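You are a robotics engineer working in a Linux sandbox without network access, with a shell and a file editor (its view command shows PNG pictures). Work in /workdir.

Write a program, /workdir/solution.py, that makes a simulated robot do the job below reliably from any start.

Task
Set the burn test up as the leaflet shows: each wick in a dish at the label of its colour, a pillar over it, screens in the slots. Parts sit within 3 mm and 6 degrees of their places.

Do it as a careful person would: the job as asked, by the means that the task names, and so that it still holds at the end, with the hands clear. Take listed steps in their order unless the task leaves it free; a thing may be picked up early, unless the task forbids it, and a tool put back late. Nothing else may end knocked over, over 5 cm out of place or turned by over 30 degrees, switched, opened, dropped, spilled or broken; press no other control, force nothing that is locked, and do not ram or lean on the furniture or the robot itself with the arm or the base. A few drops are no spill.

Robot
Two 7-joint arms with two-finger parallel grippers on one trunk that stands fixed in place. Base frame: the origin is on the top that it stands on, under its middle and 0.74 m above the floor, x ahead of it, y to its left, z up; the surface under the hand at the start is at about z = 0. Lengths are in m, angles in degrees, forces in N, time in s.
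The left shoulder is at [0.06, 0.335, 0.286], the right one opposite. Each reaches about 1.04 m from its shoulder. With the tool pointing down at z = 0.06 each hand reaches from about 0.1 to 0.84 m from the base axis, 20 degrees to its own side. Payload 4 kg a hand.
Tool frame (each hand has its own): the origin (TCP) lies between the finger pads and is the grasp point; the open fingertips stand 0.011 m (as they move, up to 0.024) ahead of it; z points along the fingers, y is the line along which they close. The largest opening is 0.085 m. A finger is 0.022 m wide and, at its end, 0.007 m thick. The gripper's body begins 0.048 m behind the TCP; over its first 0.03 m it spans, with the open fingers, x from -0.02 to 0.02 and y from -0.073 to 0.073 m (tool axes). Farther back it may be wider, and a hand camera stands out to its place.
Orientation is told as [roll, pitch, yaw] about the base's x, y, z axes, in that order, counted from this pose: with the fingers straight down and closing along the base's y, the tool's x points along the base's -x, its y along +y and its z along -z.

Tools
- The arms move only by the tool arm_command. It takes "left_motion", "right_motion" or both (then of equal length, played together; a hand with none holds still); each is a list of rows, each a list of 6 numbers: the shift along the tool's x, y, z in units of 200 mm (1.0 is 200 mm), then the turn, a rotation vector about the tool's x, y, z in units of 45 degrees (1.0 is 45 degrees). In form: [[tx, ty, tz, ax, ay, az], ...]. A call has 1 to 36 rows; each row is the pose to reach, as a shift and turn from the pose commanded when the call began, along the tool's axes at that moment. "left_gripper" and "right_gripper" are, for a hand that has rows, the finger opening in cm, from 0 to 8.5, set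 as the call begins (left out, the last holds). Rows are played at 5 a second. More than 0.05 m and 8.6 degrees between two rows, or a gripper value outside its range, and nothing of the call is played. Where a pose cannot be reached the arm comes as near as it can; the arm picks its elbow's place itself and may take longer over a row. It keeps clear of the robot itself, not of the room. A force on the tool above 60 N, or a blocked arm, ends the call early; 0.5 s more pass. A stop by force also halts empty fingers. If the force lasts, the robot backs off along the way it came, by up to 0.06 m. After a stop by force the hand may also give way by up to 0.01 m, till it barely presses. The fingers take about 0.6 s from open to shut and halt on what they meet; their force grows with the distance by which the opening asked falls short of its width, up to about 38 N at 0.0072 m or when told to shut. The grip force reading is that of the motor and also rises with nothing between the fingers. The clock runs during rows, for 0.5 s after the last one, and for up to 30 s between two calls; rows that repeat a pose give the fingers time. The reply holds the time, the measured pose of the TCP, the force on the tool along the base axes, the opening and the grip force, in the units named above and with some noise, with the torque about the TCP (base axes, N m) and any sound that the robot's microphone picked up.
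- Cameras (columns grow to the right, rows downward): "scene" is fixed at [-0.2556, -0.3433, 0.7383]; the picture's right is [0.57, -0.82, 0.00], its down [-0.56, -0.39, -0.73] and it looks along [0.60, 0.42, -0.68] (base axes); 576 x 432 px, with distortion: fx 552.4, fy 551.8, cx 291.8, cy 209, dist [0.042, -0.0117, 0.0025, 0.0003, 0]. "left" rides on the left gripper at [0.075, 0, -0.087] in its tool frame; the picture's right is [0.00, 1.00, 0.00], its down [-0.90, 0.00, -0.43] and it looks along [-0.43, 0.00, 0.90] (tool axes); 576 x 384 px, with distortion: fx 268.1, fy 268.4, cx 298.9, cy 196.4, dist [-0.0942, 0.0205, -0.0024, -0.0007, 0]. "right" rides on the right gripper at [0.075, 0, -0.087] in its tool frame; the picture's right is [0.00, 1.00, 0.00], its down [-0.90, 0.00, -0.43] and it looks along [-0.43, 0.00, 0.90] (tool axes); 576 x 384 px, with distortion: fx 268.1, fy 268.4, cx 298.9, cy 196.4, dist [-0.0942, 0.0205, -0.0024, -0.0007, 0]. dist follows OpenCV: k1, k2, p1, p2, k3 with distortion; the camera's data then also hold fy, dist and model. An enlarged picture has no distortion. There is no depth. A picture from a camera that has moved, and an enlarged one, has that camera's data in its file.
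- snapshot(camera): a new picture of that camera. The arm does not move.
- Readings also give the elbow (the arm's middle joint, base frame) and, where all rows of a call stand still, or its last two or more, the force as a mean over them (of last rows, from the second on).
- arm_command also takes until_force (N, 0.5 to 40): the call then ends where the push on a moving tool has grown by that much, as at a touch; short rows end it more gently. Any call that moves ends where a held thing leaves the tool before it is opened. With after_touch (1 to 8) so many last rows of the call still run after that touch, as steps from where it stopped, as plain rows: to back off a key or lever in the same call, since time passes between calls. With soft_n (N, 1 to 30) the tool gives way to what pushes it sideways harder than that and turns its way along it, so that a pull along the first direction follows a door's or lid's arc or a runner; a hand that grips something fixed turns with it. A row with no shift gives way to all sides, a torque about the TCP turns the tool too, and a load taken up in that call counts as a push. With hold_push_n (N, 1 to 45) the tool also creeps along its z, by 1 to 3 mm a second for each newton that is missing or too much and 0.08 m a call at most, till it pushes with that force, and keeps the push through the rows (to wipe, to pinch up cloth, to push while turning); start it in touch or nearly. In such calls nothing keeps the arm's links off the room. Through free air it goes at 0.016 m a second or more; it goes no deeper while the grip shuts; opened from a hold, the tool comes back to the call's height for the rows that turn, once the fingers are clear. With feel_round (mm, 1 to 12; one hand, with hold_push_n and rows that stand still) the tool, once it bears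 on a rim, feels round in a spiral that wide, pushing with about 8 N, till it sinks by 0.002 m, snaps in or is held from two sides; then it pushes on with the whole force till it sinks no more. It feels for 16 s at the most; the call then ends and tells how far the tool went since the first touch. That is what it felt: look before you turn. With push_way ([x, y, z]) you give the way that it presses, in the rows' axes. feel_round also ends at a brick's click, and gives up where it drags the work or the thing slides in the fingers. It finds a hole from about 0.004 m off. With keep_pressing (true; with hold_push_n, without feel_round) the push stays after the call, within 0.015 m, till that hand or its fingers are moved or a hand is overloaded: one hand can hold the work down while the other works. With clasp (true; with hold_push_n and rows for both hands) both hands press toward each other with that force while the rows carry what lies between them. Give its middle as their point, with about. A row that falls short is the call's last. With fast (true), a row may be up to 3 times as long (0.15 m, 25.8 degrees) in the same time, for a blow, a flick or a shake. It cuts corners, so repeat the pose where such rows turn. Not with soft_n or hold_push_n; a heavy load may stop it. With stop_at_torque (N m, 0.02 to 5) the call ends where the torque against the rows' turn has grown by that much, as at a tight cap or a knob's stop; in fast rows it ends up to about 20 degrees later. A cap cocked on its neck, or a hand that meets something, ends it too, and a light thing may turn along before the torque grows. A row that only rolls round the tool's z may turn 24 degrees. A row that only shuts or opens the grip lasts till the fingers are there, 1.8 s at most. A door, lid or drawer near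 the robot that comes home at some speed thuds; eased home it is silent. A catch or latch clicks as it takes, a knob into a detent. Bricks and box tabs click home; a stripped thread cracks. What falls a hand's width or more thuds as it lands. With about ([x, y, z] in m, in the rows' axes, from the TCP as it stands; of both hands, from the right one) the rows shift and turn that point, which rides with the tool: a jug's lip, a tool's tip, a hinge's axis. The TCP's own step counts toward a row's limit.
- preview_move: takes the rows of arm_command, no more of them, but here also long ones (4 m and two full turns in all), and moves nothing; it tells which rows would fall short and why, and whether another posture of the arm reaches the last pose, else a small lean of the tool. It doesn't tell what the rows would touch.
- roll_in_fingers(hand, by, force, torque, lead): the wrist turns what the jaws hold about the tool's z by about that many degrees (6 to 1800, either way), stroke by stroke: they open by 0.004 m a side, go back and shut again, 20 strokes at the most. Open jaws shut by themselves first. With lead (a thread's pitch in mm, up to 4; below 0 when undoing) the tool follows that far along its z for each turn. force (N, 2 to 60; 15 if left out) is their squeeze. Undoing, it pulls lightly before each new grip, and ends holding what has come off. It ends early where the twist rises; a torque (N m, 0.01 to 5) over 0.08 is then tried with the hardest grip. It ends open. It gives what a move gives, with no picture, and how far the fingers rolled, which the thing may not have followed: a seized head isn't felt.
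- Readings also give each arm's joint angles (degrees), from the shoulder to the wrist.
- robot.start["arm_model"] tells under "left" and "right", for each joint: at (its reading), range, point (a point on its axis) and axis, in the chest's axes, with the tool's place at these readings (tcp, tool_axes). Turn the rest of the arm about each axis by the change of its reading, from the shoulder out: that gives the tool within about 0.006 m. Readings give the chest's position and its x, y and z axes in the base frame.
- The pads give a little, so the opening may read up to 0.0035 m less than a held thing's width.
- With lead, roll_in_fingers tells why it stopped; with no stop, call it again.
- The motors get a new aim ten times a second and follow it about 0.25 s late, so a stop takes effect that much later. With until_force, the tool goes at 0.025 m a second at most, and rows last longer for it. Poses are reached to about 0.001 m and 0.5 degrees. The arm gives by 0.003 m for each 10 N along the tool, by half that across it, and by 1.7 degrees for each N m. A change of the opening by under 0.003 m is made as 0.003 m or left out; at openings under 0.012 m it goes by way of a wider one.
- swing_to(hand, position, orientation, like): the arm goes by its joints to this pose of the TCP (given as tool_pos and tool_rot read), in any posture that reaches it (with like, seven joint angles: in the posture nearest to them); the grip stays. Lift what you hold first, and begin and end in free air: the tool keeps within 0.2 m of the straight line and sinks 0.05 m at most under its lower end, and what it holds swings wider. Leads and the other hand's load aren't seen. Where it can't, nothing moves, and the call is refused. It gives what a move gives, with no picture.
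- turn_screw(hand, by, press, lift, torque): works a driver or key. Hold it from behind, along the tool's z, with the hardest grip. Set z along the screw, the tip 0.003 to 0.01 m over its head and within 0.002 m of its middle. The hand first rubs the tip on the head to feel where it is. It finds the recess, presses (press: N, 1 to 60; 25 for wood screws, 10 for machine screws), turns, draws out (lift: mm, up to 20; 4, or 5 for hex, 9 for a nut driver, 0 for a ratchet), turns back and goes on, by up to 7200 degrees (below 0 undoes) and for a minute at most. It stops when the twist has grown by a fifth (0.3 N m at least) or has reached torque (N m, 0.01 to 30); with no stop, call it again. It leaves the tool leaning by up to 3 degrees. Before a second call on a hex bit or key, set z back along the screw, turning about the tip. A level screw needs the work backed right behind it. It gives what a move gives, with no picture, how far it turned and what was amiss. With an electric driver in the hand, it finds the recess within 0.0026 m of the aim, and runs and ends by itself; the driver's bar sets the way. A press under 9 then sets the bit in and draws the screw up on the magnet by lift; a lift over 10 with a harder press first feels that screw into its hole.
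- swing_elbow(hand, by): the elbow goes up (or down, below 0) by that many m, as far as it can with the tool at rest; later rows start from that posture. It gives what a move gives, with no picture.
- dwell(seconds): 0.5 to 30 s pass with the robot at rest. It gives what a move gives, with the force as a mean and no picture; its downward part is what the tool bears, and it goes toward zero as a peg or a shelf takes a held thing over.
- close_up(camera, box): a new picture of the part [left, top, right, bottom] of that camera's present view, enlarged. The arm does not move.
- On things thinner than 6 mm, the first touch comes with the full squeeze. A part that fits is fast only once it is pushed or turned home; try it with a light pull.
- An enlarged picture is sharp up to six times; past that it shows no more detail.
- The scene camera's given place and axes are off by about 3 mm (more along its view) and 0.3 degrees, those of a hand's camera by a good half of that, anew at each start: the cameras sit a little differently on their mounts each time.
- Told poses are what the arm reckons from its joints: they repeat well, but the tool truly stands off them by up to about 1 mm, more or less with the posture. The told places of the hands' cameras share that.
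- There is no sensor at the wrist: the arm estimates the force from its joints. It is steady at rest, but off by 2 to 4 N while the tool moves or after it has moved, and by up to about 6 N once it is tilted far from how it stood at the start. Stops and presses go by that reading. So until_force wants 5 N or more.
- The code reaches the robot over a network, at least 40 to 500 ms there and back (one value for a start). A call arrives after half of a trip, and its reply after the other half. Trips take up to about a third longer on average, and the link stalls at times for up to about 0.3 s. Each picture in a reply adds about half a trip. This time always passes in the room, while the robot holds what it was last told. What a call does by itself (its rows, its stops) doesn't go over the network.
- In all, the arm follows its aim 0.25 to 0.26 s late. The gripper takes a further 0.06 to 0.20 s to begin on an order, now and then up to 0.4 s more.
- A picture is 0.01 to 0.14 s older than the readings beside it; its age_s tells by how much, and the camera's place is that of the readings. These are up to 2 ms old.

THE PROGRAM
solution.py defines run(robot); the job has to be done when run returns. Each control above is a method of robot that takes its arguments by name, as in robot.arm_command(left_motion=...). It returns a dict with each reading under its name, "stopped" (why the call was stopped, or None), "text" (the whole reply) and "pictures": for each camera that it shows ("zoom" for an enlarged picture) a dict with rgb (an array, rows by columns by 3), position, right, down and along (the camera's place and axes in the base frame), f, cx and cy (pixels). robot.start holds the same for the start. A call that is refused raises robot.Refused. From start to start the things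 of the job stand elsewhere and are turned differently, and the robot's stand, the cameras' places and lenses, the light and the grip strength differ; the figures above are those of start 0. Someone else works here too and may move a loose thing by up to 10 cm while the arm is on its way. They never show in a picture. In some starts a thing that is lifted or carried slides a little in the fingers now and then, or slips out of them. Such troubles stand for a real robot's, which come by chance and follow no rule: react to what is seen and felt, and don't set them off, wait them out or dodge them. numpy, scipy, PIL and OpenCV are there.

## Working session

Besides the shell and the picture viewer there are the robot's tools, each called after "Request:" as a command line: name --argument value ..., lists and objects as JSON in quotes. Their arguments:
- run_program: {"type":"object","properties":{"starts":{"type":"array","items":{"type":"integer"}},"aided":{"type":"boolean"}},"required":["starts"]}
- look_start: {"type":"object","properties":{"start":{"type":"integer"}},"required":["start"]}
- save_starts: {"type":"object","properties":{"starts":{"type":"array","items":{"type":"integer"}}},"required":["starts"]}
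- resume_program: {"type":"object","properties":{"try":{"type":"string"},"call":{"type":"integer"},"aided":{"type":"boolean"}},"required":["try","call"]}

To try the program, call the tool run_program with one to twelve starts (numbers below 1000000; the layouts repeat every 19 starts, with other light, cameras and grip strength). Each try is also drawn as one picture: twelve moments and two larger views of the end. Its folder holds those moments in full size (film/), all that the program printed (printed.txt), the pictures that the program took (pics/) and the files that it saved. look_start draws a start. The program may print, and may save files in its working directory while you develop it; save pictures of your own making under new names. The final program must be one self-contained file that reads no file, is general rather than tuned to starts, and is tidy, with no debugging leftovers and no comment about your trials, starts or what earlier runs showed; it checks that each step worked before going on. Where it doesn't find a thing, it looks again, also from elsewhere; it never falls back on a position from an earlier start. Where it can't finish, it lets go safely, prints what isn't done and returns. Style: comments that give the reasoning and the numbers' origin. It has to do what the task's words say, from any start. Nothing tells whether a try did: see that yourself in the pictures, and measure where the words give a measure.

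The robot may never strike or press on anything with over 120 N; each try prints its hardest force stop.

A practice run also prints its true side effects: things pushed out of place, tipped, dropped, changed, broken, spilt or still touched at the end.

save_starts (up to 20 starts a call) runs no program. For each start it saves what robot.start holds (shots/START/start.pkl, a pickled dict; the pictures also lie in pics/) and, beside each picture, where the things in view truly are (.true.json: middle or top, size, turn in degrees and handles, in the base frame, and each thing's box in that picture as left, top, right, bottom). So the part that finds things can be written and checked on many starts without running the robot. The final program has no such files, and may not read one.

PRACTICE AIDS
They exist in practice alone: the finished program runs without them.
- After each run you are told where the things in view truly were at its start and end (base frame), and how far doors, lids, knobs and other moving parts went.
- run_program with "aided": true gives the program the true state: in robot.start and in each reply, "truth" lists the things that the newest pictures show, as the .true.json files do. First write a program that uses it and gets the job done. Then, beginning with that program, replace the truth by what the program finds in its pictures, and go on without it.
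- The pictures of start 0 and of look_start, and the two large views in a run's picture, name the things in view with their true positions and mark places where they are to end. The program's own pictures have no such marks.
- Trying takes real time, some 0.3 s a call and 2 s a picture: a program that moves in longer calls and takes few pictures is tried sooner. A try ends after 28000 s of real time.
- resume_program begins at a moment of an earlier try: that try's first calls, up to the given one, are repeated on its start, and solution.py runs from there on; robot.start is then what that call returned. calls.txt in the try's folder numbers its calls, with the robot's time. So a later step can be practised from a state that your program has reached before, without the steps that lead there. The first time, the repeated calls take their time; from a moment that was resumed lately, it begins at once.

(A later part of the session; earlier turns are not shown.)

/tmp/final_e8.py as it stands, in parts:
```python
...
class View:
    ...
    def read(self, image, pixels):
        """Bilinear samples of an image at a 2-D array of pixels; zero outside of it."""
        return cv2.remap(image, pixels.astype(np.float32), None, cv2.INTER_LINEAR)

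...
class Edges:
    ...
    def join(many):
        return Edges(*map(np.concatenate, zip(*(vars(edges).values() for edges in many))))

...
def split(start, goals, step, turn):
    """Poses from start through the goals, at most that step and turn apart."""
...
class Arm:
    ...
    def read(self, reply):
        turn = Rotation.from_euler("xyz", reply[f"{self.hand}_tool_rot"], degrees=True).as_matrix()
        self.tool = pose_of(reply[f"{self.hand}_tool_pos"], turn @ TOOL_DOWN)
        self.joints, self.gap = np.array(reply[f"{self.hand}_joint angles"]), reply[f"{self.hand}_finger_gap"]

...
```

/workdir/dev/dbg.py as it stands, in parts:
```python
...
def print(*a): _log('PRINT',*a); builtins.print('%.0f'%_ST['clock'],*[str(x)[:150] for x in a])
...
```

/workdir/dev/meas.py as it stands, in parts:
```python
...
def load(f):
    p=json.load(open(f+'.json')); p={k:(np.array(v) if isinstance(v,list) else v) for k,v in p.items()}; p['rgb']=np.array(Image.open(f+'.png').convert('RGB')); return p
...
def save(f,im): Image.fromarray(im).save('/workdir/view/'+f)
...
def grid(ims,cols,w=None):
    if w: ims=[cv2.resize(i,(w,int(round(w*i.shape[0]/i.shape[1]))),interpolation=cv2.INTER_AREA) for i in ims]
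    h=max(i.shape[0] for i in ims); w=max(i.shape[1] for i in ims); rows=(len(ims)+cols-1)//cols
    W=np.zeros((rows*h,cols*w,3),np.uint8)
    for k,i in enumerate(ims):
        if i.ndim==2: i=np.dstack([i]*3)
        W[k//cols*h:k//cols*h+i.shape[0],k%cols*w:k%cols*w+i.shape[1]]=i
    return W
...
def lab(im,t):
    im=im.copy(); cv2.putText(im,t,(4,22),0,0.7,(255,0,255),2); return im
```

Request:
run_program --starts '[181,182,183,184,185,186,187,188,189,194]'

```text
start 181: the program ran to its end; ended at 771 s after 361 calls; force stops 0; side effects: none; picture: runs/042_start181/film.png
truly, at the start (base frame, m): burn test slab middle [0.266, 0.184, 0.012], turned 20.0 degrees; drip dish middle [0.156, 0.375, 0.019], turned 134.0 degrees; red test wick middle [0.111, 0.483, 0.005], turned 54.0 degrees; test pillar middle [0.073, -0.099, 0.026], turned 62.0 degrees; drip dish middle [0.266, 0.418, 0.019], turned -7.0 degrees; green test wick middle [0.198, 0.506, 0.043], turned -94.0 degrees; test pillar middle [0.16, -0.14, 0.035], turned -90.0 degrees; drip dish middle [0.374, 0.405, 0.019], turned -121.0 degrees; blue test wick middle [0.36, 0.55, 0.005], turned 2.0 degrees; draught screen middle [0.284, -0.095, 0.057], turned -90.0 degrees; draught screen middle [0.349, -0.095, 0.057], turned -90.0 degrees; burn test leaflet middle [0.533, 0.131, 0.133], turned -90.0 degrees; screen board middle [0.25, -0.095, 0.014], turned -90.0 degrees; green t-shirt middle [0.244, -0.343, 0.036], its own corners (two of the hem, then the upper outer ends) [[0.164, -0.34, 0.003], [0.24, -0.321, 0.002], [0.262, -0.443, 0.001], [0.185, -0.272, 0.003]], the middle of its top edge [0.338, -0.396, 0.002], 18% lying open; dish board middle [0.27, 0.431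, 0.005], turned -96.0 degrees
truly, at the end (base frame, m): burn test slab middle [0.266, 0.184, 0.012], turned 20.0 degrees; drip dish middle [0.169, 0.157, 0.025], turned -175.0 degrees; test pillar middle [0.263, 0.19, 0.048], turned 112.0 degrees; drip dish middle [0.263, 0.191, 0.025], turned -62.0 degrees; green test wick middle [0.263, 0.19, 0.053], turned -180.0 degrees; test pillar middle [0.356, 0.225, 0.048], turned -39.0 degrees; drip dish middle [0.357, 0.226, 0.025], turned -160.0 degrees; blue test wick middle [0.356, 0.226, 0.053], turned -63.0 degrees; test pillar middle [0.169, 0.157, 0.048], turned -24.0 degrees; draught screen middle [0.311, 0.205, 0.057], turned -70.0 degrees; draught screen middle [0.215, 0.17, 0.056], turned -70.0 degrees; green t-shirt middle [0.244, -0.343, 0.036], its own corners (two of the hem, then the upper outer ends) [[0.164, -0.34, 0.003], [0.24, -0.321, 0.002], [0.262, -0.443, 0.001], [0.185, -0.272, 0.003]], the middle of its top edge [0.338, -0.396, 0.002], 18% lying open; burn test leaflet middle [0.533, 0.131, 0.133], turned -90.0 degrees; dish board middle [0.27, 0.431, 0.005], turned -96.0 degrees; screen board middle [0.248, -0.095, 0.014], turned -90.0 degrees
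The burn test is set up.

start 182: the program ran to its end; ended at 695 s after 361 calls; force stops 0; side effects: none; picture: runs/042_start182/film.png
truly, at the start (base frame, m): burn test slab middle [0.345, 0.233, 0.012], turned -7.0 degrees; drip dish middle [0.257, 0.39, 0.019], turned -110.0 degrees; red test wick middle [0.239, 0.524, 0.043], turned 64.0 degrees; test pillar middle [0.136, -0.016, 0.026], turned 146.0 degrees; drip dish middle [0.331, 0.398, 0.019], turned 92.0 degrees; green test wick middle [0.285, 0.506, 0.043], turned 122.0 degrees; test pillar middle [0.232, -0.129, 0.035], turned 156.0 degrees; drip dish middle [0.424, 0.391, 0.019], turned -103.0 degrees; blue test wick middle [0.449, 0.529, 0.043], turned -21.0 degrees; test pillar middle [0.31, -0.074, 0.035], turned -88.0 degrees; draught screen middle [0.375, -0.072, 0.057], turned -88.0 degrees; draught screen middle [0.44, -0.07, 0.057], turned -88.0 degrees; screen board middle [0.342, -0.073, 0.014], turned -88.0 degrees; burn test leaflet middle [0.617, 0.201, 0.133], turned -94.0 degrees; dish board middle [0.337, 0.453, 0.005], turned -91.0 degrees; green t-shirt middle [0.344, -0.293, 0.036], its own corners (two of the hem, then the upper outer ends) [[0.264, -0.29, 0.003], [0.339, -0.271, 0.002], [0.362, -0.393, 0.001], [0.285, -0.222, 0.003]], the middle of its top edge [0.438, -0.346, 0.002], 18% lying open
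truly, at the end (base frame, m): burn test slab middle [0.345, 0.233, 0.012], turned -7.0 degrees; drip dish middle [0.247, 0.253, 0.025], turned -116.0 degrees; test pillar middle [0.346, 0.24, 0.048], turned 169.0 degrees; drip dish middle [0.346, 0.241, 0.025], turned 53.0 degrees; green test wick middle [0.347, 0.241, 0.053], turned 44.0 degrees; test pillar middle [0.446, 0.228, 0.048], turned -151.0 degrees; drip dish middle [0.445, 0.229, 0.025], turned -140.0 degrees; blue test wick middle [0.445, 0.228, 0.053], turned -74.0 degrees; test pillar middle [0.245, 0.254, 0.048], turned -50.0 degrees; draught screen middle [0.395, 0.231, 0.057], turned -97.0 degrees; draught screen middle [0.293, 0.244, 0.056], turned -97.0 degrees; green t-shirt middle [0.344, -0.293, 0.036], its own corners (two of the hem, then the upper outer ends) [[0.264, -0.29, 0.003], [0.339, -0.271, 0.002], [0.362, -0.393, 0.001], [0.285, -0.222, 0.003]], the middle of its top edge [0.438, -0.346, 0.002], 18% lying open; burn test leaflet middle [0.617, 0.201, 0.133], turned -94.0 degrees; dish board middle [0.337, 0.453, 0.005], turned -91.0 degrees; screen board middle [0.341, -0.073, 0.014], turned -88.0 degrees
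The burn test is set up.

start 183: the program ran to its end; ended at 771 s after 354 calls; force stops 0; side effects: none; picture: runs/042_start183/film.png
truly, at the start (base frame, m): burn test slab middle [0.313, 0.108, 0.012], turned 92.0 degrees; drip dish middle [0.214, 0.344, 0.019], turned -172.0 degrees; red test wick middle [0.262, 0.485, 0.005], turned 1.0 degrees; test pillar middle [0.089, -0.098, 0.026], turned -116.0 degrees; drip dish middle [0.338, 0.322, 0.019], turned -86.0 degrees; green test wick middle [0.333, 0.407, 0.043], turned -86.0 degrees; test pillar middle [0.26, -0.19, 0.035], turned -90.0 degrees; drip dish middle [0.416, 0.355, 0.019], turned 85.0 degrees; blue test wick middle [0.399, 0.445, 0.043], turned 89.0 degrees; test pillar middle [0.318, -0.145, 0.035], turned -90.0 degrees; draught screen middle [0.384, -0.145, 0.057], turned -90.0 degrees; draught screen middle [0.449, -0.145, 0.057], turned -90.0 degrees; burn test leaflet middle [0.615, 0.183, 0.133], turned -87.0 degrees; green t-shirt middle [0.344, -0.393, 0.036], its own corners (two of the hem, then the upper outer ends) [[0.264, -0.39, 0.003], [0.339, -0.371, 0.002], [0.362, -0.493, 0.001], [0.284, -0.322, 0.003]], the middle of its top edge [0.437, -0.447, 0.002], 18% lying open; screen board middle [0.35, -0.145, 0.014], turned -90.0 degrees; dish board middle [0.336, 0.362, 0.005], turned -86.0 degrees
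truly, at the end (base frame, m): burn test slab middle [0.313, 0.108, 0.012], turned 92.0 degrees; drip dish middle [0.306, 0.108, 0.025], turned -98.0 degrees; test pillar middle [0.311, 0.008, 0.048], turned -84.0 degrees; drip dish middle [0.302, 0.208, 0.025], turned -84.0 degrees; green test wick middle [0.306, 0.108, 0.053], turned -147.0 degrees; test pillar middle [0.303, 0.208, 0.048], turned 2.0 degrees; drip dish middle [0.31, 0.008, 0.025], turned 28.0 degrees; blue test wick middle [0.303, 0.208, 0.053], turned 43.0 degrees; test pillar middle [0.307, 0.108, 0.048], turned -102.0 degrees; draught screen middle [0.308, 0.156, 0.056], turned -178.0 degrees; draught screen middle [0.312, 0.058, 0.057], turned -178.0 degrees; green t-shirt middle [0.344, -0.393, 0.036], its own corners (two of the hem, then the upper outer ends) [[0.264, -0.39, 0.003], [0.339, -0.371, 0.002], [0.362, -0.493, 0.001], [0.284, -0.322, 0.003]], the middle of its top edge [0.437, -0.447, 0.002], 18% lying open; screen board middle [0.349, -0.145, 0.014], turned -90.0 degrees; burn test leaflet middle [0.615, 0.183, 0.133], turned -87.0 degrees; dish board middle [0.336, 0.362, 0.005], turned -86.0 degrees
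The burn test is set up.

start 184: the program ran to its end; ended at 755 s after 400 calls; force stops 0; side effects: none; picture: runs/042_start184/film.png
truly, at the start (base frame, m): burn test slab middle [0.314, 0.212, 0.012], turned 174.0 degrees; drip dish middle [0.265, 0.425, 0.019], turned -90.0 degrees; red test wick middle [0.186, 0.501, 0.005], turned 82.0 degrees; test pillar middle [0.147, -0.045, 0.026], turned 60.0 degrees; drip dish middle [0.35, 0.425, 0.019], turned -90.0 degrees; green test wick middle [0.338, 0.591, 0.005], turned -5.0 degrees; test pillar middle [0.26, -0.09, 0.035], turned -90.0 degrees; drip dish middle [0.484, 0.44, 0.016], turned 152.0 degrees; blue test wick middle [0.47, 0.535, 0.043], turned -16.0 degrees; test pillar middle [0.318, -0.045, 0.035], turned -90.0 degrees; draught screen middle [0.384, -0.045, 0.057], turned -90.0 degrees; draught screen middle [0.449, -0.045, 0.057], turned -90.0 degrees; screen board middle [0.35, -0.045, 0.014], turned -90.0 degrees; dish board middle [0.35, 0.465, 0.005], turned -90.0 degrees; burn test leaflet middle [0.628, 0.156, 0.133], turned -91.0 degrees; green t-shirt middle [0.344, -0.293, 0.036], its own corners (two of the hem, then the upper outer ends) [[0.264, -0.29, 0.003], [0.339, -0.271, 0.002], [0.362, -0.393, 0.001], [0.284, -0.222, 0.003]], the middle of its top edge [0.437, -0.347, 0.002], 18% lying open
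truly, at the end (base frame, m): burn test slab middle [0.314, 0.212, 0.012], turned 174.0 degrees; drip dish middle [0.214, 0.214, 0.025], turned -35.0 degrees; test pillar middle [0.412, 0.192, 0.048], turned 99.0 degrees; drip dish middle [0.314, 0.204, 0.025], turned -129.0 degrees; green test wick middle [0.313, 0.204, 0.053], turned 169.0 degrees; test pillar middle [0.214, 0.215, 0.048], turned -66.0 degrees; drip dish middle [0.413, 0.192, 0.025], turned 113.0 degrees; blue test wick middle [0.214, 0.215, 0.053], turned -83.0 degrees; test pillar middle [0.313, 0.204, 0.048], turned -52.0 degrees; draught screen middle [0.264, 0.213, 0.057], turned -96.0 degrees; draught screen middle [0.363, 0.202, 0.057], turned -96.0 degrees; green t-shirt middle [0.344, -0.293, 0.036], its own corners (two of the hem, then the upper outer ends) [[0.264, -0.29, 0.003], [0.339, -0.271, 0.002], [0.362, -0.393, 0.001], [0.284, -0.222, 0.003]], the middle of its top edge [0.437, -0.347, 0.002], 18% lying open; burn test leaflet middle [0.628, 0.156, 0.133], turned -91.0 degrees; screen board middle [0.348, -0.045, 0.014], turned -90.0 degrees; dish board middle [0.35, 0.465, 0.005], turned -90.0 degrees
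A red wick is askew.
The burn test is set up.

start 185: the program ran to its end; ended at 1056 s after 512 calls; force stops 0; side effects: none; picture: runs/042_start185/film.png
truly, at the start (base frame, m): burn test slab middle [0.316, 0.161, 0.012], turned -20.0 degrees; drip dish middle [0.254, 0.393, 0.019], turned -131.0 degrees; red test wick middle [0.281, 0.484, 0.043], turned 90.0 degrees; test pillar middle [0.186, -0.088, 0.026], turned 15.0 degrees; drip dish middle [0.338, 0.375, 0.019], turned -91.0 degrees; green test wick middle [0.372, 0.436, 0.043], turned -163.0 degrees; test pillar middle [0.183, -0.146, 0.019], turned -91.0 degrees; drip dish middle [0.473, 0.366, 0.016], turned -63.0 degrees; blue test wick middle [0.431, 0.475, 0.043], turned 98.0 degrees; test pillar middle [0.318, -0.095, 0.035], turned -90.0 degrees; draught screen middle [0.384, -0.095, 0.057], turned -90.0 degrees; draught screen middle [0.449, -0.095, 0.057], turned -90.0 degrees; burn test leaflet middle [0.625, 0.17, 0.133], turned -89.0 degrees; screen board middle [0.35, -0.095, 0.014], turned -90.0 degrees; green t-shirt middle [0.344, -0.343, 0.036], its own corners (two of the hem, then the upper outer ends) [[0.264, -0.34, 0.003], [0.339, -0.321, 0.002], [0.362, -0.443, 0.001], [0.284, -0.272, 0.003]], the middle of its top edge [0.437, -0.397, 0.002], 18% lying open; dish board middle [0.338, 0.415, 0.005], turned -91.0 degrees
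truly, at the end (base frame, m): burn test slab middle [0.316, 0.161, 0.012], turned -20.0 degrees; drip dish middle [0.225, 0.202, 0.025], turned -136.0 degrees; test pillar middle [0.414, 0.135, 0.048], turned 55.0 degrees; drip dish middle [0.319, 0.169, 0.025], turned -141.0 degrees; green test wick middle [0.319, 0.169, 0.053], turned 152.0 degrees; test pillar middle [0.226, 0.203, 0.048], turned -122.0 degrees; drip dish middle [0.413, 0.135, 0.025], turned -66.0 degrees; blue test wick middle [0.414, 0.135, 0.053], turned -12.0 degrees; test pillar middle [0.32, 0.169, 0.048], turned -95.0 degrees; draught screen middle [0.365, 0.148, 0.057], turned -110.0 degrees; draught screen middle [0.268, 0.183, 0.056], turned -110.0 degrees; green t-shirt middle [0.344, -0.343, 0.036], its own corners (two of the hem, then the upper outer ends) [[0.264, -0.34, 0.003], [0.339, -0.321, 0.002], [0.362, -0.443, 0.001], [0.284, -0.272, 0.003]], the middle of its top edge [0.437, -0.397, 0.002], 18% lying open; burn test leaflet middle [0.625, 0.17, 0.133], turned -89.0 degrees; dish board middle [0.338, 0.415, 0.005], turned -91.0 degrees; screen board middle [0.349, -0.095, 0.014], turned -90.0 degrees
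Trouble: the left arm was stopped: stopped in row 19 (left hand): the held thing left the tool; the commanded pose is now the measured one
Trouble: the left arm was stopped: stopped in row 10 (left hand): the held thing left the tool; the commanded pose is now the measured one
The burn test is set up.

start 186: the program ran to its end; ended at 813 s after 375 calls; force stops 0; side effects: none; picture: runs/042_start186/film.png
truly, at the start (base frame, m): burn test slab middle [0.252, 0.214, 0.012], turned -68.0 degrees; drip dish middle [0.269, 0.435, 0.019], turned -93.0 degrees; red test wick middle [0.28, 0.497, 0.043], turned 53.0 degrees; test pillar middle [0.185, -0.055, 0.019], turned -94.0 degrees; drip dish middle [0.354, 0.431, 0.019], turned -93.0 degrees; green test wick middle [0.402, 0.6, 0.005], turned 178.0 degrees; test pillar middle [0.256, -0.126, 0.035], turned -93.0 degrees; drip dish middle [0.467, 0.45, 0.019], turned 5.0 degrees; blue test wick middle [0.464, 0.514, 0.043], turned -72.0 degrees; test pillar middle [0.316, -0.084, 0.035], turned -93.0 degrees; draught screen middle [0.381, -0.087, 0.057], turned -93.0 degrees; draught screen middle [0.446, -0.09, 0.057], turned -93.0 degrees; screen board middle [0.348, -0.085, 0.014], turned -93.0 degrees; burn test leaflet middle [0.613, 0.19, 0.133], turned -91.0 degrees; green t-shirt middle [0.344, -0.293, 0.036], its own corners (two of the hem, then the upper outer ends) [[0.264, -0.29, 0.003], [0.339, -0.271, 0.002], [0.362, -0.393, 0.001], [0.285, -0.222, 0.003]], the middle of its top edge [0.438, -0.346, 0.002], 18% lying open; dish board middle [0.356, 0.471, 0.005], turned -93.0 degrees
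truly, at the end (base frame, m): burn test slab middle [0.252, 0.214, 0.012], turned -68.0 degrees; drip dish middle [0.222, 0.31, 0.025], turned -40.0 degrees; red test wick middle [0.222, 0.31, 0.053], turned 15.0 degrees; test pillar middle [0.296, 0.125, 0.048], turned -79.0 degrees; drip dish middle [0.259, 0.217, 0.025], turned -131.0 degrees; green test wick middle [0.259, 0.217, 0.053], turned -77.0 degrees; test pillar middle [0.222, 0.31, 0.048], turned -146.0 degrees; drip dish middle [0.297, 0.124, 0.025], turned -93.0 degrees; blue test wick middle [0.297, 0.125, 0.053], turned -151.0 degrees; test pillar middle [0.258, 0.218, 0.048], turned -40.0 degrees; draught screen middle [0.236, 0.264, 0.056], turned -158.0 degrees; draught screen middle [0.274, 0.171, 0.057], turned -158.0 degrees; green t-shirt middle [0.344, -0.293, 0.036], its own corners (two of the hem, then the upper outer ends) [[0.264, -0.29, 0.003], [0.339, -0.271, 0.002], [0.362, -0.393, 0.001], [0.285, -0.222, 0.003]], the middle of its top edge [0.438, -0.346, 0.002], 18% lying open; screen board middle [0.345, -0.085, 0.014], turned -93.0 degrees; dish board middle [0.356, 0.471, 0.005], turned -93.0 degrees; burn test leaflet middle [0.613, 0.19, 0.133], turned -91.0 degrees
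The burn test is set up.

start 187: the program ran to its end; ended at 771 s after 412 calls; force stops 0; side effects: none; picture: runs/042_start187/film.png
truly, at the start (base frame, m): burn test slab middle [0.337, 0.202, 0.012], turned 170.0 degrees; drip dish middle [0.247, 0.323, 0.016], turned -87.0 degrees; red test wick middle [0.276, 0.43, 0.043], turned -54.0 degrees; test pillar middle [0.15, -0.062, 0.026], turned 108.0 degrees; drip dish middle [0.349, 0.354, 0.019], turned -52.0 degrees; green test wick middle [0.344, 0.486, 0.043], turned -177.0 degrees; test pillar middle [0.178, -0.167, 0.019], turned -95.0 degrees; drip dish middle [0.444, 0.397, 0.019], turned 171.0 degrees; blue test wick middle [0.468, 0.454, 0.043], turned -36.0 degrees; test pillar middle [0.316, -0.114, 0.035], turned -92.0 degrees; draught screen middle [0.382, -0.117, 0.057], turned -92.0 degrees; draught screen middle [0.447, -0.119, 0.057], turned -92.0 degrees; burn test leaflet middle [0.603, 0.195, 0.133], turned -89.0 degrees; screen board middle [0.348, -0.115, 0.014], turned -92.0 degrees; green t-shirt middle [0.344, -0.343, 0.036], its own corners (two of the hem, then the upper outer ends) [[0.264, -0.34, 0.003], [0.34, -0.321, 0.002], [0.362, -0.443, 0.001], [0.285, -0.272, 0.003]], the middle of its top edge [0.438, -0.396, 0.002], 18% lying open; dish board middle [0.35, 0.415, 0.005], turned -90.0 degrees
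truly, at the end (base frame, m): burn test slab middle [0.337, 0.203, 0.012], turned 170.0 degrees; drip dish middle [0.237, 0.211, 0.025], turned -94.0 degrees; test pillar middle [0.434, 0.178, 0.048], turned 159.0 degrees; drip dish middle [0.335, 0.195, 0.025], turned -43.0 degrees; green test wick middle [0.335, 0.194, 0.053], turned 130.0 degrees; test pillar middle [0.237, 0.212, 0.048], turned 144.0 degrees; drip dish middle [0.434, 0.178, 0.025], turned 131.0 degrees; blue test wick middle [0.237, 0.212, 0.053], turned -110.0 degrees; test pillar middle [0.335, 0.195, 0.048], turned -87.0 degrees; draught screen middle [0.387, 0.19, 0.057], turned -100.0 degrees; draught screen middle [0.289, 0.207, 0.056], turned -100.0 degrees; green t-shirt middle [0.344, -0.343, 0.036], its own corners (two of the hem, then the upper outer ends) [[0.264, -0.34, 0.003], [0.34, -0.321, 0.002], [0.362, -0.443, 0.001], [0.285, -0.272, 0.003]], the middle of its top edge [0.438, -0.396, 0.002], 18% lying open; burn test leaflet middle [0.603, 0.195, 0.133], turned -89.0 degrees; dish board middle [0.35, 0.415, 0.005], turned -90.0 degrees; screen board middle [0.348, -0.116, 0.014], turned -92.0 degrees
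Trouble: the right arm was stopped: stopped in row 5 (right hand): the held thing left the tool; the commanded pose is now the measured one
The burn test is set up.

start 188: the program ran to its end; ended at 906 s after 454 calls; force stops 0; side effects: none; picture: runs/042_start188/film.png
truly, at the start (base frame, m): burn test slab middle [0.259, 0.163, 0.012], turned 168.0 degrees; drip dish middle [0.207, 0.434, 0.019], turned 174.0 degrees; red test wick middle [0.258, 0.488, 0.043], turned -81.0 degrees; test pillar middle [0.128, 0.001, 0.019], turned 85.0 degrees; drip dish middle [0.302, 0.405, 0.019], turned -97.0 degrees; green test wick middle [0.323, 0.456, 0.043], turned -118.0 degrees; test pillar middle [0.236, -0.097, 0.035], turned -121.0 degrees; drip dish middle [0.381, 0.377, 0.019], turned 28.0 degrees; blue test wick middle [0.406, 0.44, 0.043], turned -133.0 degrees; test pillar middle [0.265, -0.027, 0.035], turned -89.0 degrees; draught screen middle [0.331, -0.026, 0.057], turned -89.0 degrees; draught screen middle [0.396, -0.024, 0.057], turned -89.0 degrees; burn test leaflet middle [0.579, 0.184, 0.133], turned -90.0 degrees; dish board middle [0.307, 0.445, 0.005], turned -97.0 degrees; screen board middle [0.297, -0.027, 0.014], turned -89.0 degrees; green t-shirt middle [0.294, -0.293, 0.036], its own corners (two of the hem, then the upper outer ends) [[0.214, -0.29, 0.003], [0.289, -0.271, 0.002], [0.312, -0.393, 0.001], [0.234, -0.222, 0.003]], the middle of its top edge [0.387, -0.347, 0.002], 18% lying open
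truly, at the end (base frame, m): burn test slab middle [0.259, 0.163, 0.012], turned 168.0 degrees; drip dish middle [0.159, 0.176, 0.025], turned -137.0 degrees; test pillar middle [0.158, 0.178, 0.048], turned 108.0 degrees; drip dish middle [0.257, 0.155, 0.025], turned -49.0 degrees; green test wick middle [0.257, 0.157, 0.053], turned 160.0 degrees; test pillar middle [0.354, 0.134, 0.048], turned -77.0 degrees; drip dish middle [0.355, 0.134, 0.025], turned -30.0 degrees; blue test wick middle [0.159, 0.177, 0.053], turned 146.0 degrees; test pillar middle [0.257, 0.157, 0.048], turned -56.0 degrees; draught screen middle [0.309, 0.148, 0.056], turned -102.0 degrees; draught screen middle [0.208, 0.17, 0.057], turned -102.0 degrees; green t-shirt middle [0.294, -0.293, 0.036], its own corners (two of the hem, then the upper outer ends) [[0.214, -0.29, 0.003], [0.289, -0.271, 0.002], [0.312, -0.393, 0.001], [0.234, -0.222, 0.003]], the middle of its top edge [0.387, -0.347, 0.002], 18% lying open; screen board middle [0.295, -0.027, 0.014], turned -89.0 degrees; burn test leaflet middle [0.579, 0.184, 0.133], turned -90.0 degrees; dish board middle [0.307, 0.445, 0.005], turned -97.0 degrees
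Trouble: the left arm was stopped: stopped in row 4 (left hand): the held thing left the tool; the commanded pose is now the measured one
The burn test is set up.

start 189: the program ran to its end; ended at 1124 s after 472 calls; force stops 0; side effects: none; picture: runs/042_start189/film.png
truly, at the start (base frame, m): burn test slab middle [0.236, 0.119, 0.012], turned -125.0 degrees; drip dish middle [0.219, 0.33, 0.016], turned -2.0 degrees; red test wick middle [0.275, 0.392, 0.043], turned -104.0 degrees; test pillar middle [0.256, -0.12, 0.035], turned -88.0 degrees; drip dish middle [0.35, 0.325, 0.019], turned -90.0 degrees; green test wick middle [0.416, 0.419, 0.043], turned -1.0 degrees; test pillar middle [0.177, -0.222, 0.019], turned -88.0 degrees; drip dish middle [0.435, 0.325, 0.019], turned -90.0 degrees; blue test wick middle [0.514, 0.442, 0.005], turned -87.0 degrees; test pillar middle [0.291, -0.183, 0.035], turned -120.0 degrees; draught screen middle [0.381, -0.159, 0.057], turned -88.0 degrees; draught screen middle [0.446, -0.157, 0.057], turned -88.0 degrees; burn test leaflet middle [0.606, 0.155, 0.133], turned -86.0 degrees; green t-shirt middle [0.344, -0.393, 0.036], its own corners (two of the hem, then the upper outer ends) [[0.264, -0.39, 0.003], [0.339, -0.371, 0.002], [0.362, -0.493, 0.001], [0.284, -0.322, 0.003]], the middle of its top edge [0.437, -0.447, 0.002], 18% lying open; screen board middle [0.347, -0.161, 0.014], turned -88.0 degrees
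truly, at the end (base frame, m): burn test slab middle [0.236, 0.119, 0.012], turned -125.0 degrees; drip dish middle [0.243, 0.114, 0.025], turned 67.0 degrees; test pillar middle [0.3, 0.197, 0.048], turned -31.0 degrees; drip dish middle [0.3, 0.196, 0.025], turned -80.0 degrees; green test wick middle [0.243, 0.114, 0.053], turned -70.0 degrees; test pillar middle [0.187, 0.03, 0.048], turned 156.0 degrees; drip dish middle [0.186, 0.032, 0.025], turned -110.0 degrees; blue test wick middle [0.186, 0.031, 0.053], turned 32.0 degrees; test pillar middle [0.244, 0.113, 0.048], turned -35.0 degrees; draught screen middle [0.268, 0.158, 0.057], turned -35.0 degrees; draught screen middle [0.209, 0.074, 0.056], turned -35.0 degrees; yellow tea towel middle [0.332, 0.643, 0.021], its own corners [[0.427, 0.724, 0.001], [0.379, 0.636, 0.001], [0.384, 0.552, 0.001], [0.159, 0.699, 0.001]], 24% lying open; dish board middle [0.35, 0.365, 0.005], turned -90.0 degrees; burn test leaflet middle [0.606, 0.155, 0.133], turned -86.0 degrees; screen board middle [0.347, -0.161, 0.014], turned -88.0 degrees
A blue wick is askew.
Trouble: the pillar is not where it was
The burn test is set up.

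start 194: the program ran to its end; ended at 2019 s after 1045 calls; force stops 0; side effects: none; picture: runs/042_start194/film.png
truly, at the start (base frame, m): burn test slab middle [0.247, 0.166, 0.012], turned -161.0 degrees; drip dish middle [0.125, 0.419, 0.017], turned -170.0 degrees; test pillar middle [0.071, -0.081, 0.026], turned 30.0 degrees; drip dish middle [0.213, 0.368, 0.019], turned 121.0 degrees; green test wick middle [0.196, 0.491, 0.043], turned -176.0 degrees; test pillar middle [0.16, -0.14, 0.035], turned -90.0 degrees; drip dish middle [0.359, 0.32, 0.017], turned -136.0 degrees; blue test wick middle [0.364, 0.542, 0.005], turned 28.0 degrees; test pillar middle [0.218, -0.095, 0.035], turned -90.0 degrees; draught screen middle [0.284, -0.095, 0.057], turned -90.0 degrees; draught screen middle [0.349, -0.095, 0.057], turned -90.0 degrees; burn test leaflet middle [0.522, 0.17, 0.133], turned -89.0 degrees; green t-shirt middle [0.244, -0.343, 0.036], its own corners (two of the hem, then the upper outer ends) [[0.164, -0.34, 0.003], [0.24, -0.321, 0.002], [0.262, -0.443, 0.001], [0.185, -0.272, 0.003]], the middle of its top edge [0.338, -0.396, 0.002], 18% lying open; screen board middle [0.25, -0.095, 0.014], turned -90.0 degrees; dish board middle [0.253, 0.412, 0.005], turned -91.0 degrees
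truly, at the end (base frame, m): burn test slab middle [0.247, 0.166, 0.012], turned -161.0 degrees; drip dish middle [0.251, 0.159, 0.025], turned 46.0 degrees; red test wick middle [0.346, 0.19, 0.053], turned 70.0 degrees; test pillar middle [0.071, -0.081, 0.026], turned 30.0 degrees; drip dish middle [0.345, 0.191, 0.025], turned 154.0 degrees; green test wick middle [0.251, 0.159, 0.053], turned 99.0 degrees; test pillar middle [0.16, -0.14, 0.035], turned -90.0 degrees; drip dish middle [0.155, 0.127, 0.025], turned -158.0 degrees; blue test wick middle [0.349, 0.493, 0.01], turned -14.0 degrees; test pillar middle [0.218, -0.095, 0.035], turned -90.0 degrees; draught screen middle [0.284, -0.095, 0.057], turned -90.0 degrees; draught screen middle [0.349, -0.095, 0.057], turned -90.0 degrees; burn test leaflet middle [0.522, 0.17, 0.133], turned -89.0 degrees; green t-shirt middle [0.244, -0.343, 0.036], its own corners (two of the hem, then the upper outer ends) [[0.164, -0.34, 0.003], [0.24, -0.321, 0.002], [0.262, -0.443, 0.001], [0.185, -0.272, 0.003]], the middle of its top edge [0.338, -0.396, 0.002], 18% lying open; dish board middle [0.253, 0.412, 0.005], turned -91.0 degrees; screen board middle [0.25, -0.095, 0.014], turned -90.0 degrees
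Trouble: the fingers missed the dish
Trouble: the left arm was stopped: stopped in row 14 (left hand): the held thing left the tool; the commanded pose is now the measured one
Trouble: the fingers missed the blue wick
Trouble: the fingers missed the blue wick
Trouble: there is no free way to move a wick
Trouble: the fingers missed the blue wick
Trouble: there is no free way to move a wick
Trouble: there is no free way to move a wick
Trouble: there is no free way to move a wick
Trouble: there is no free way to move a wick
Trouble: there is no free way to move a wick
Trouble: there is no free way to move a wick
Trouble: there is no free way to move a wick
Trouble: there is no free way to move a wick
Not done: blue wick, pillar, pillar, pillar, screen, screen
```

```bash
cd /workdir; cmp solution.py /tmp/final_e8.py && echo same
cat > /tmp/v194.py <<'E'
exec(open('/workdir/dev/tv.py').read())
run='042_start194'
fs=sorted(glob.glob(f'/workdir/runs/{run}/pics/*_zoom.json'),key=lambda f:int(f.split('/')[-1].split('_')[0]))
calls=[l.split() for l in open(f'/workdir/runs/{run}/calls.txt')]
cl=[(int(c[0]),c[1]) for c in calls if c[-1]=='close_up']
ims=[]
for (c,t),f in zip(cl,fs):
    j=json.load(open(f))
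    if j['position'][2]<0.2 and j['position'][1]>0.36 and float(t)>250:
        p=load(f[:-5]); print(c,t,p['position'],p['along']); ims.append(lab(p['rgb'].copy(),str(c)))
save('a.png',grid(ims[:9],3,520))
E
python3 /tmp/v194.py
```

```text
same
119 254.9 [0.2836 0.4366 0.1978] [-0.0209 -0.0913 -0.9956]
145 302.6 [0.0695 0.568  0.0821] [ 0.314  -0.8926 -0.3235]
171 371.0 [0.3678 0.6608 0.1347] [-0.0144 -0.6866 -0.727 ]
228 482.8 [0.4091 0.5762 0.1518] [-0.3461 -0.5252 -0.7774]
284 589.4 [0.4117 0.5761 0.1515] [-0.3615 -0.5151 -0.7772]
358 742.0 [0.2838 0.5786 0.1828] [-0.5026 -0.5083 -0.6993]
383 789.6 [0.1967 0.6118 0.1739] [-0.3521 -0.6191 -0.702 ]
483 977.3 [0.4097 0.58   0.1509] [-0.3511 -0.5307 -0.7714]
```

View /workdir/view/a.png

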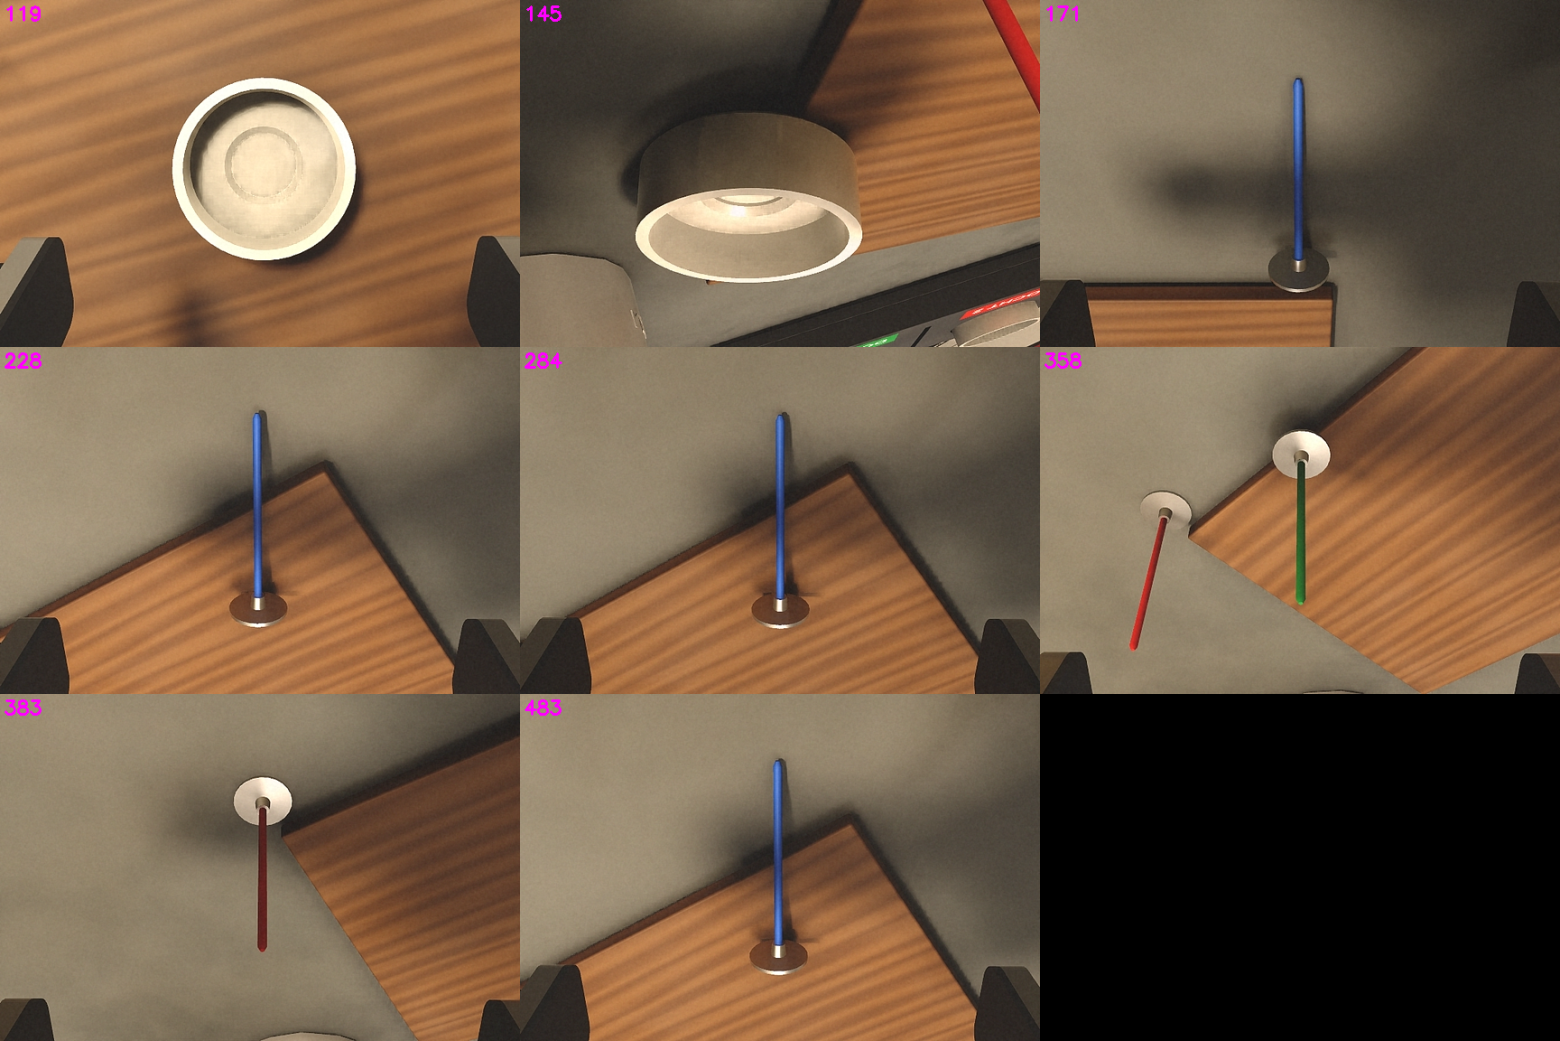

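```bash
cd /workdir; python3 - <<'E'
import glob,re
for f in sorted(glob.glob('runs/0[23]*/log.txt')):
    L=open(f).read().split('\n')
    if any('DROP' in l for l in L): continue
    plan=''
    for i,l in enumerate(L):
        if ' PLAN ' in l: plan=l
        if 'PRINT' in l and 'left the tool' in l:
            kind=re.search(r'PLAN (.*?) (left|right)',plan).group(1)
            nxt=[x for x in L[i:] if 'SURVEY' in x]
            s=re.findall(r"\('%s', (\[.*?\]), (\d+)\)"%kind,nxt[0]) if nxt else ''
            row=re.search(r'row (\d+)',l).group(1)
            print(f[5:-8],kind,'row',row,[(a.replace('.0',''),b) for a,b in s],'OK' if 'is set up' in '\n'.join(L[-4:]) else 'FAILED')
E
```

```text
021_start45 screen row 12 [('[361, 100, 2]', '90')] FAILED
024_start43 red wick row 11 [('[334, 361, 43]', '0')] FAILED
026_start43 blue wick row 6 [('[360, 282, 11]', '89')] FAILED
027_start58 screen row 5 [('[383, -36, 56]', '0')] OK
027_start65 pillar row 5 [('[258, -190, 35]', '0'), ('[317, -146, 35]', '0')] OK
027_start65 screen row 5 [('[380, -130, 56]', '4')] OK
028_start70 dish row 10 [('[353, 306, 10]', '0'), ('[264, 426, 19]', '0')] OK
028_start71 screen row 5 [('[448, -79, 56]', '1'), ('[383, -95, 56]', '2')] OK
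028_start73 green wick row 13 [('[379, 286, 6]', '96')] OK
031_start77 dish row 10 [('[367, 392, 17]', '0'), ('[215, 436, 19]', '21')] OK
031_start80 red wick row 22 [('[331, 367, 43]', '0')] OK
031_start89 red wick row 5 [('[181, 504, 6]', '97')] OK
031_start89 green wick row 15 [('[189, 552, 6]', '98')] OK
031_start90 green wick row 5 [('[371, 436, 43]', '0')] OK
032_start7 dish row 6 [('[265, 425, 19]', '0')] OK
033_start112 blue wick row 5 [('[405, 441, 43]', '0')] OK
033_start112 blue wick row 4 [('[404, 440, 43]', '0')] OK
033_start96 dish row 10 [('[213, 437, 19]', '21'), ('[366, 386, 18]', '0')] OK
033_start97 blue wick row 6 [('[505, 382, 6]', '97')] OK
033_start97 screen row 5 [('[379, -197, 55]', '2'), ('[445, -196, 56]', '2')] OK
033_start97 screen row 5 [('[385, -193, 56]', '1')] OK
033_start99 blue wick row 4 [('[366, 541, 2]', '97')] OK
034_start108 dish row 6 [('[262, 425, 19]', '0')] OK
034_start108 blue wick row 6 [('[497, 535, 21]', '29')] OK
038_start165 red wick row 6 [('[181, 492, 6]', '97')] OK
038_start167 blue wick row 25 [('[432, 266, 34]', '0')] OK
038_start168 blue wick row 9 [('[461, 430, 43]', '0')] OK
```

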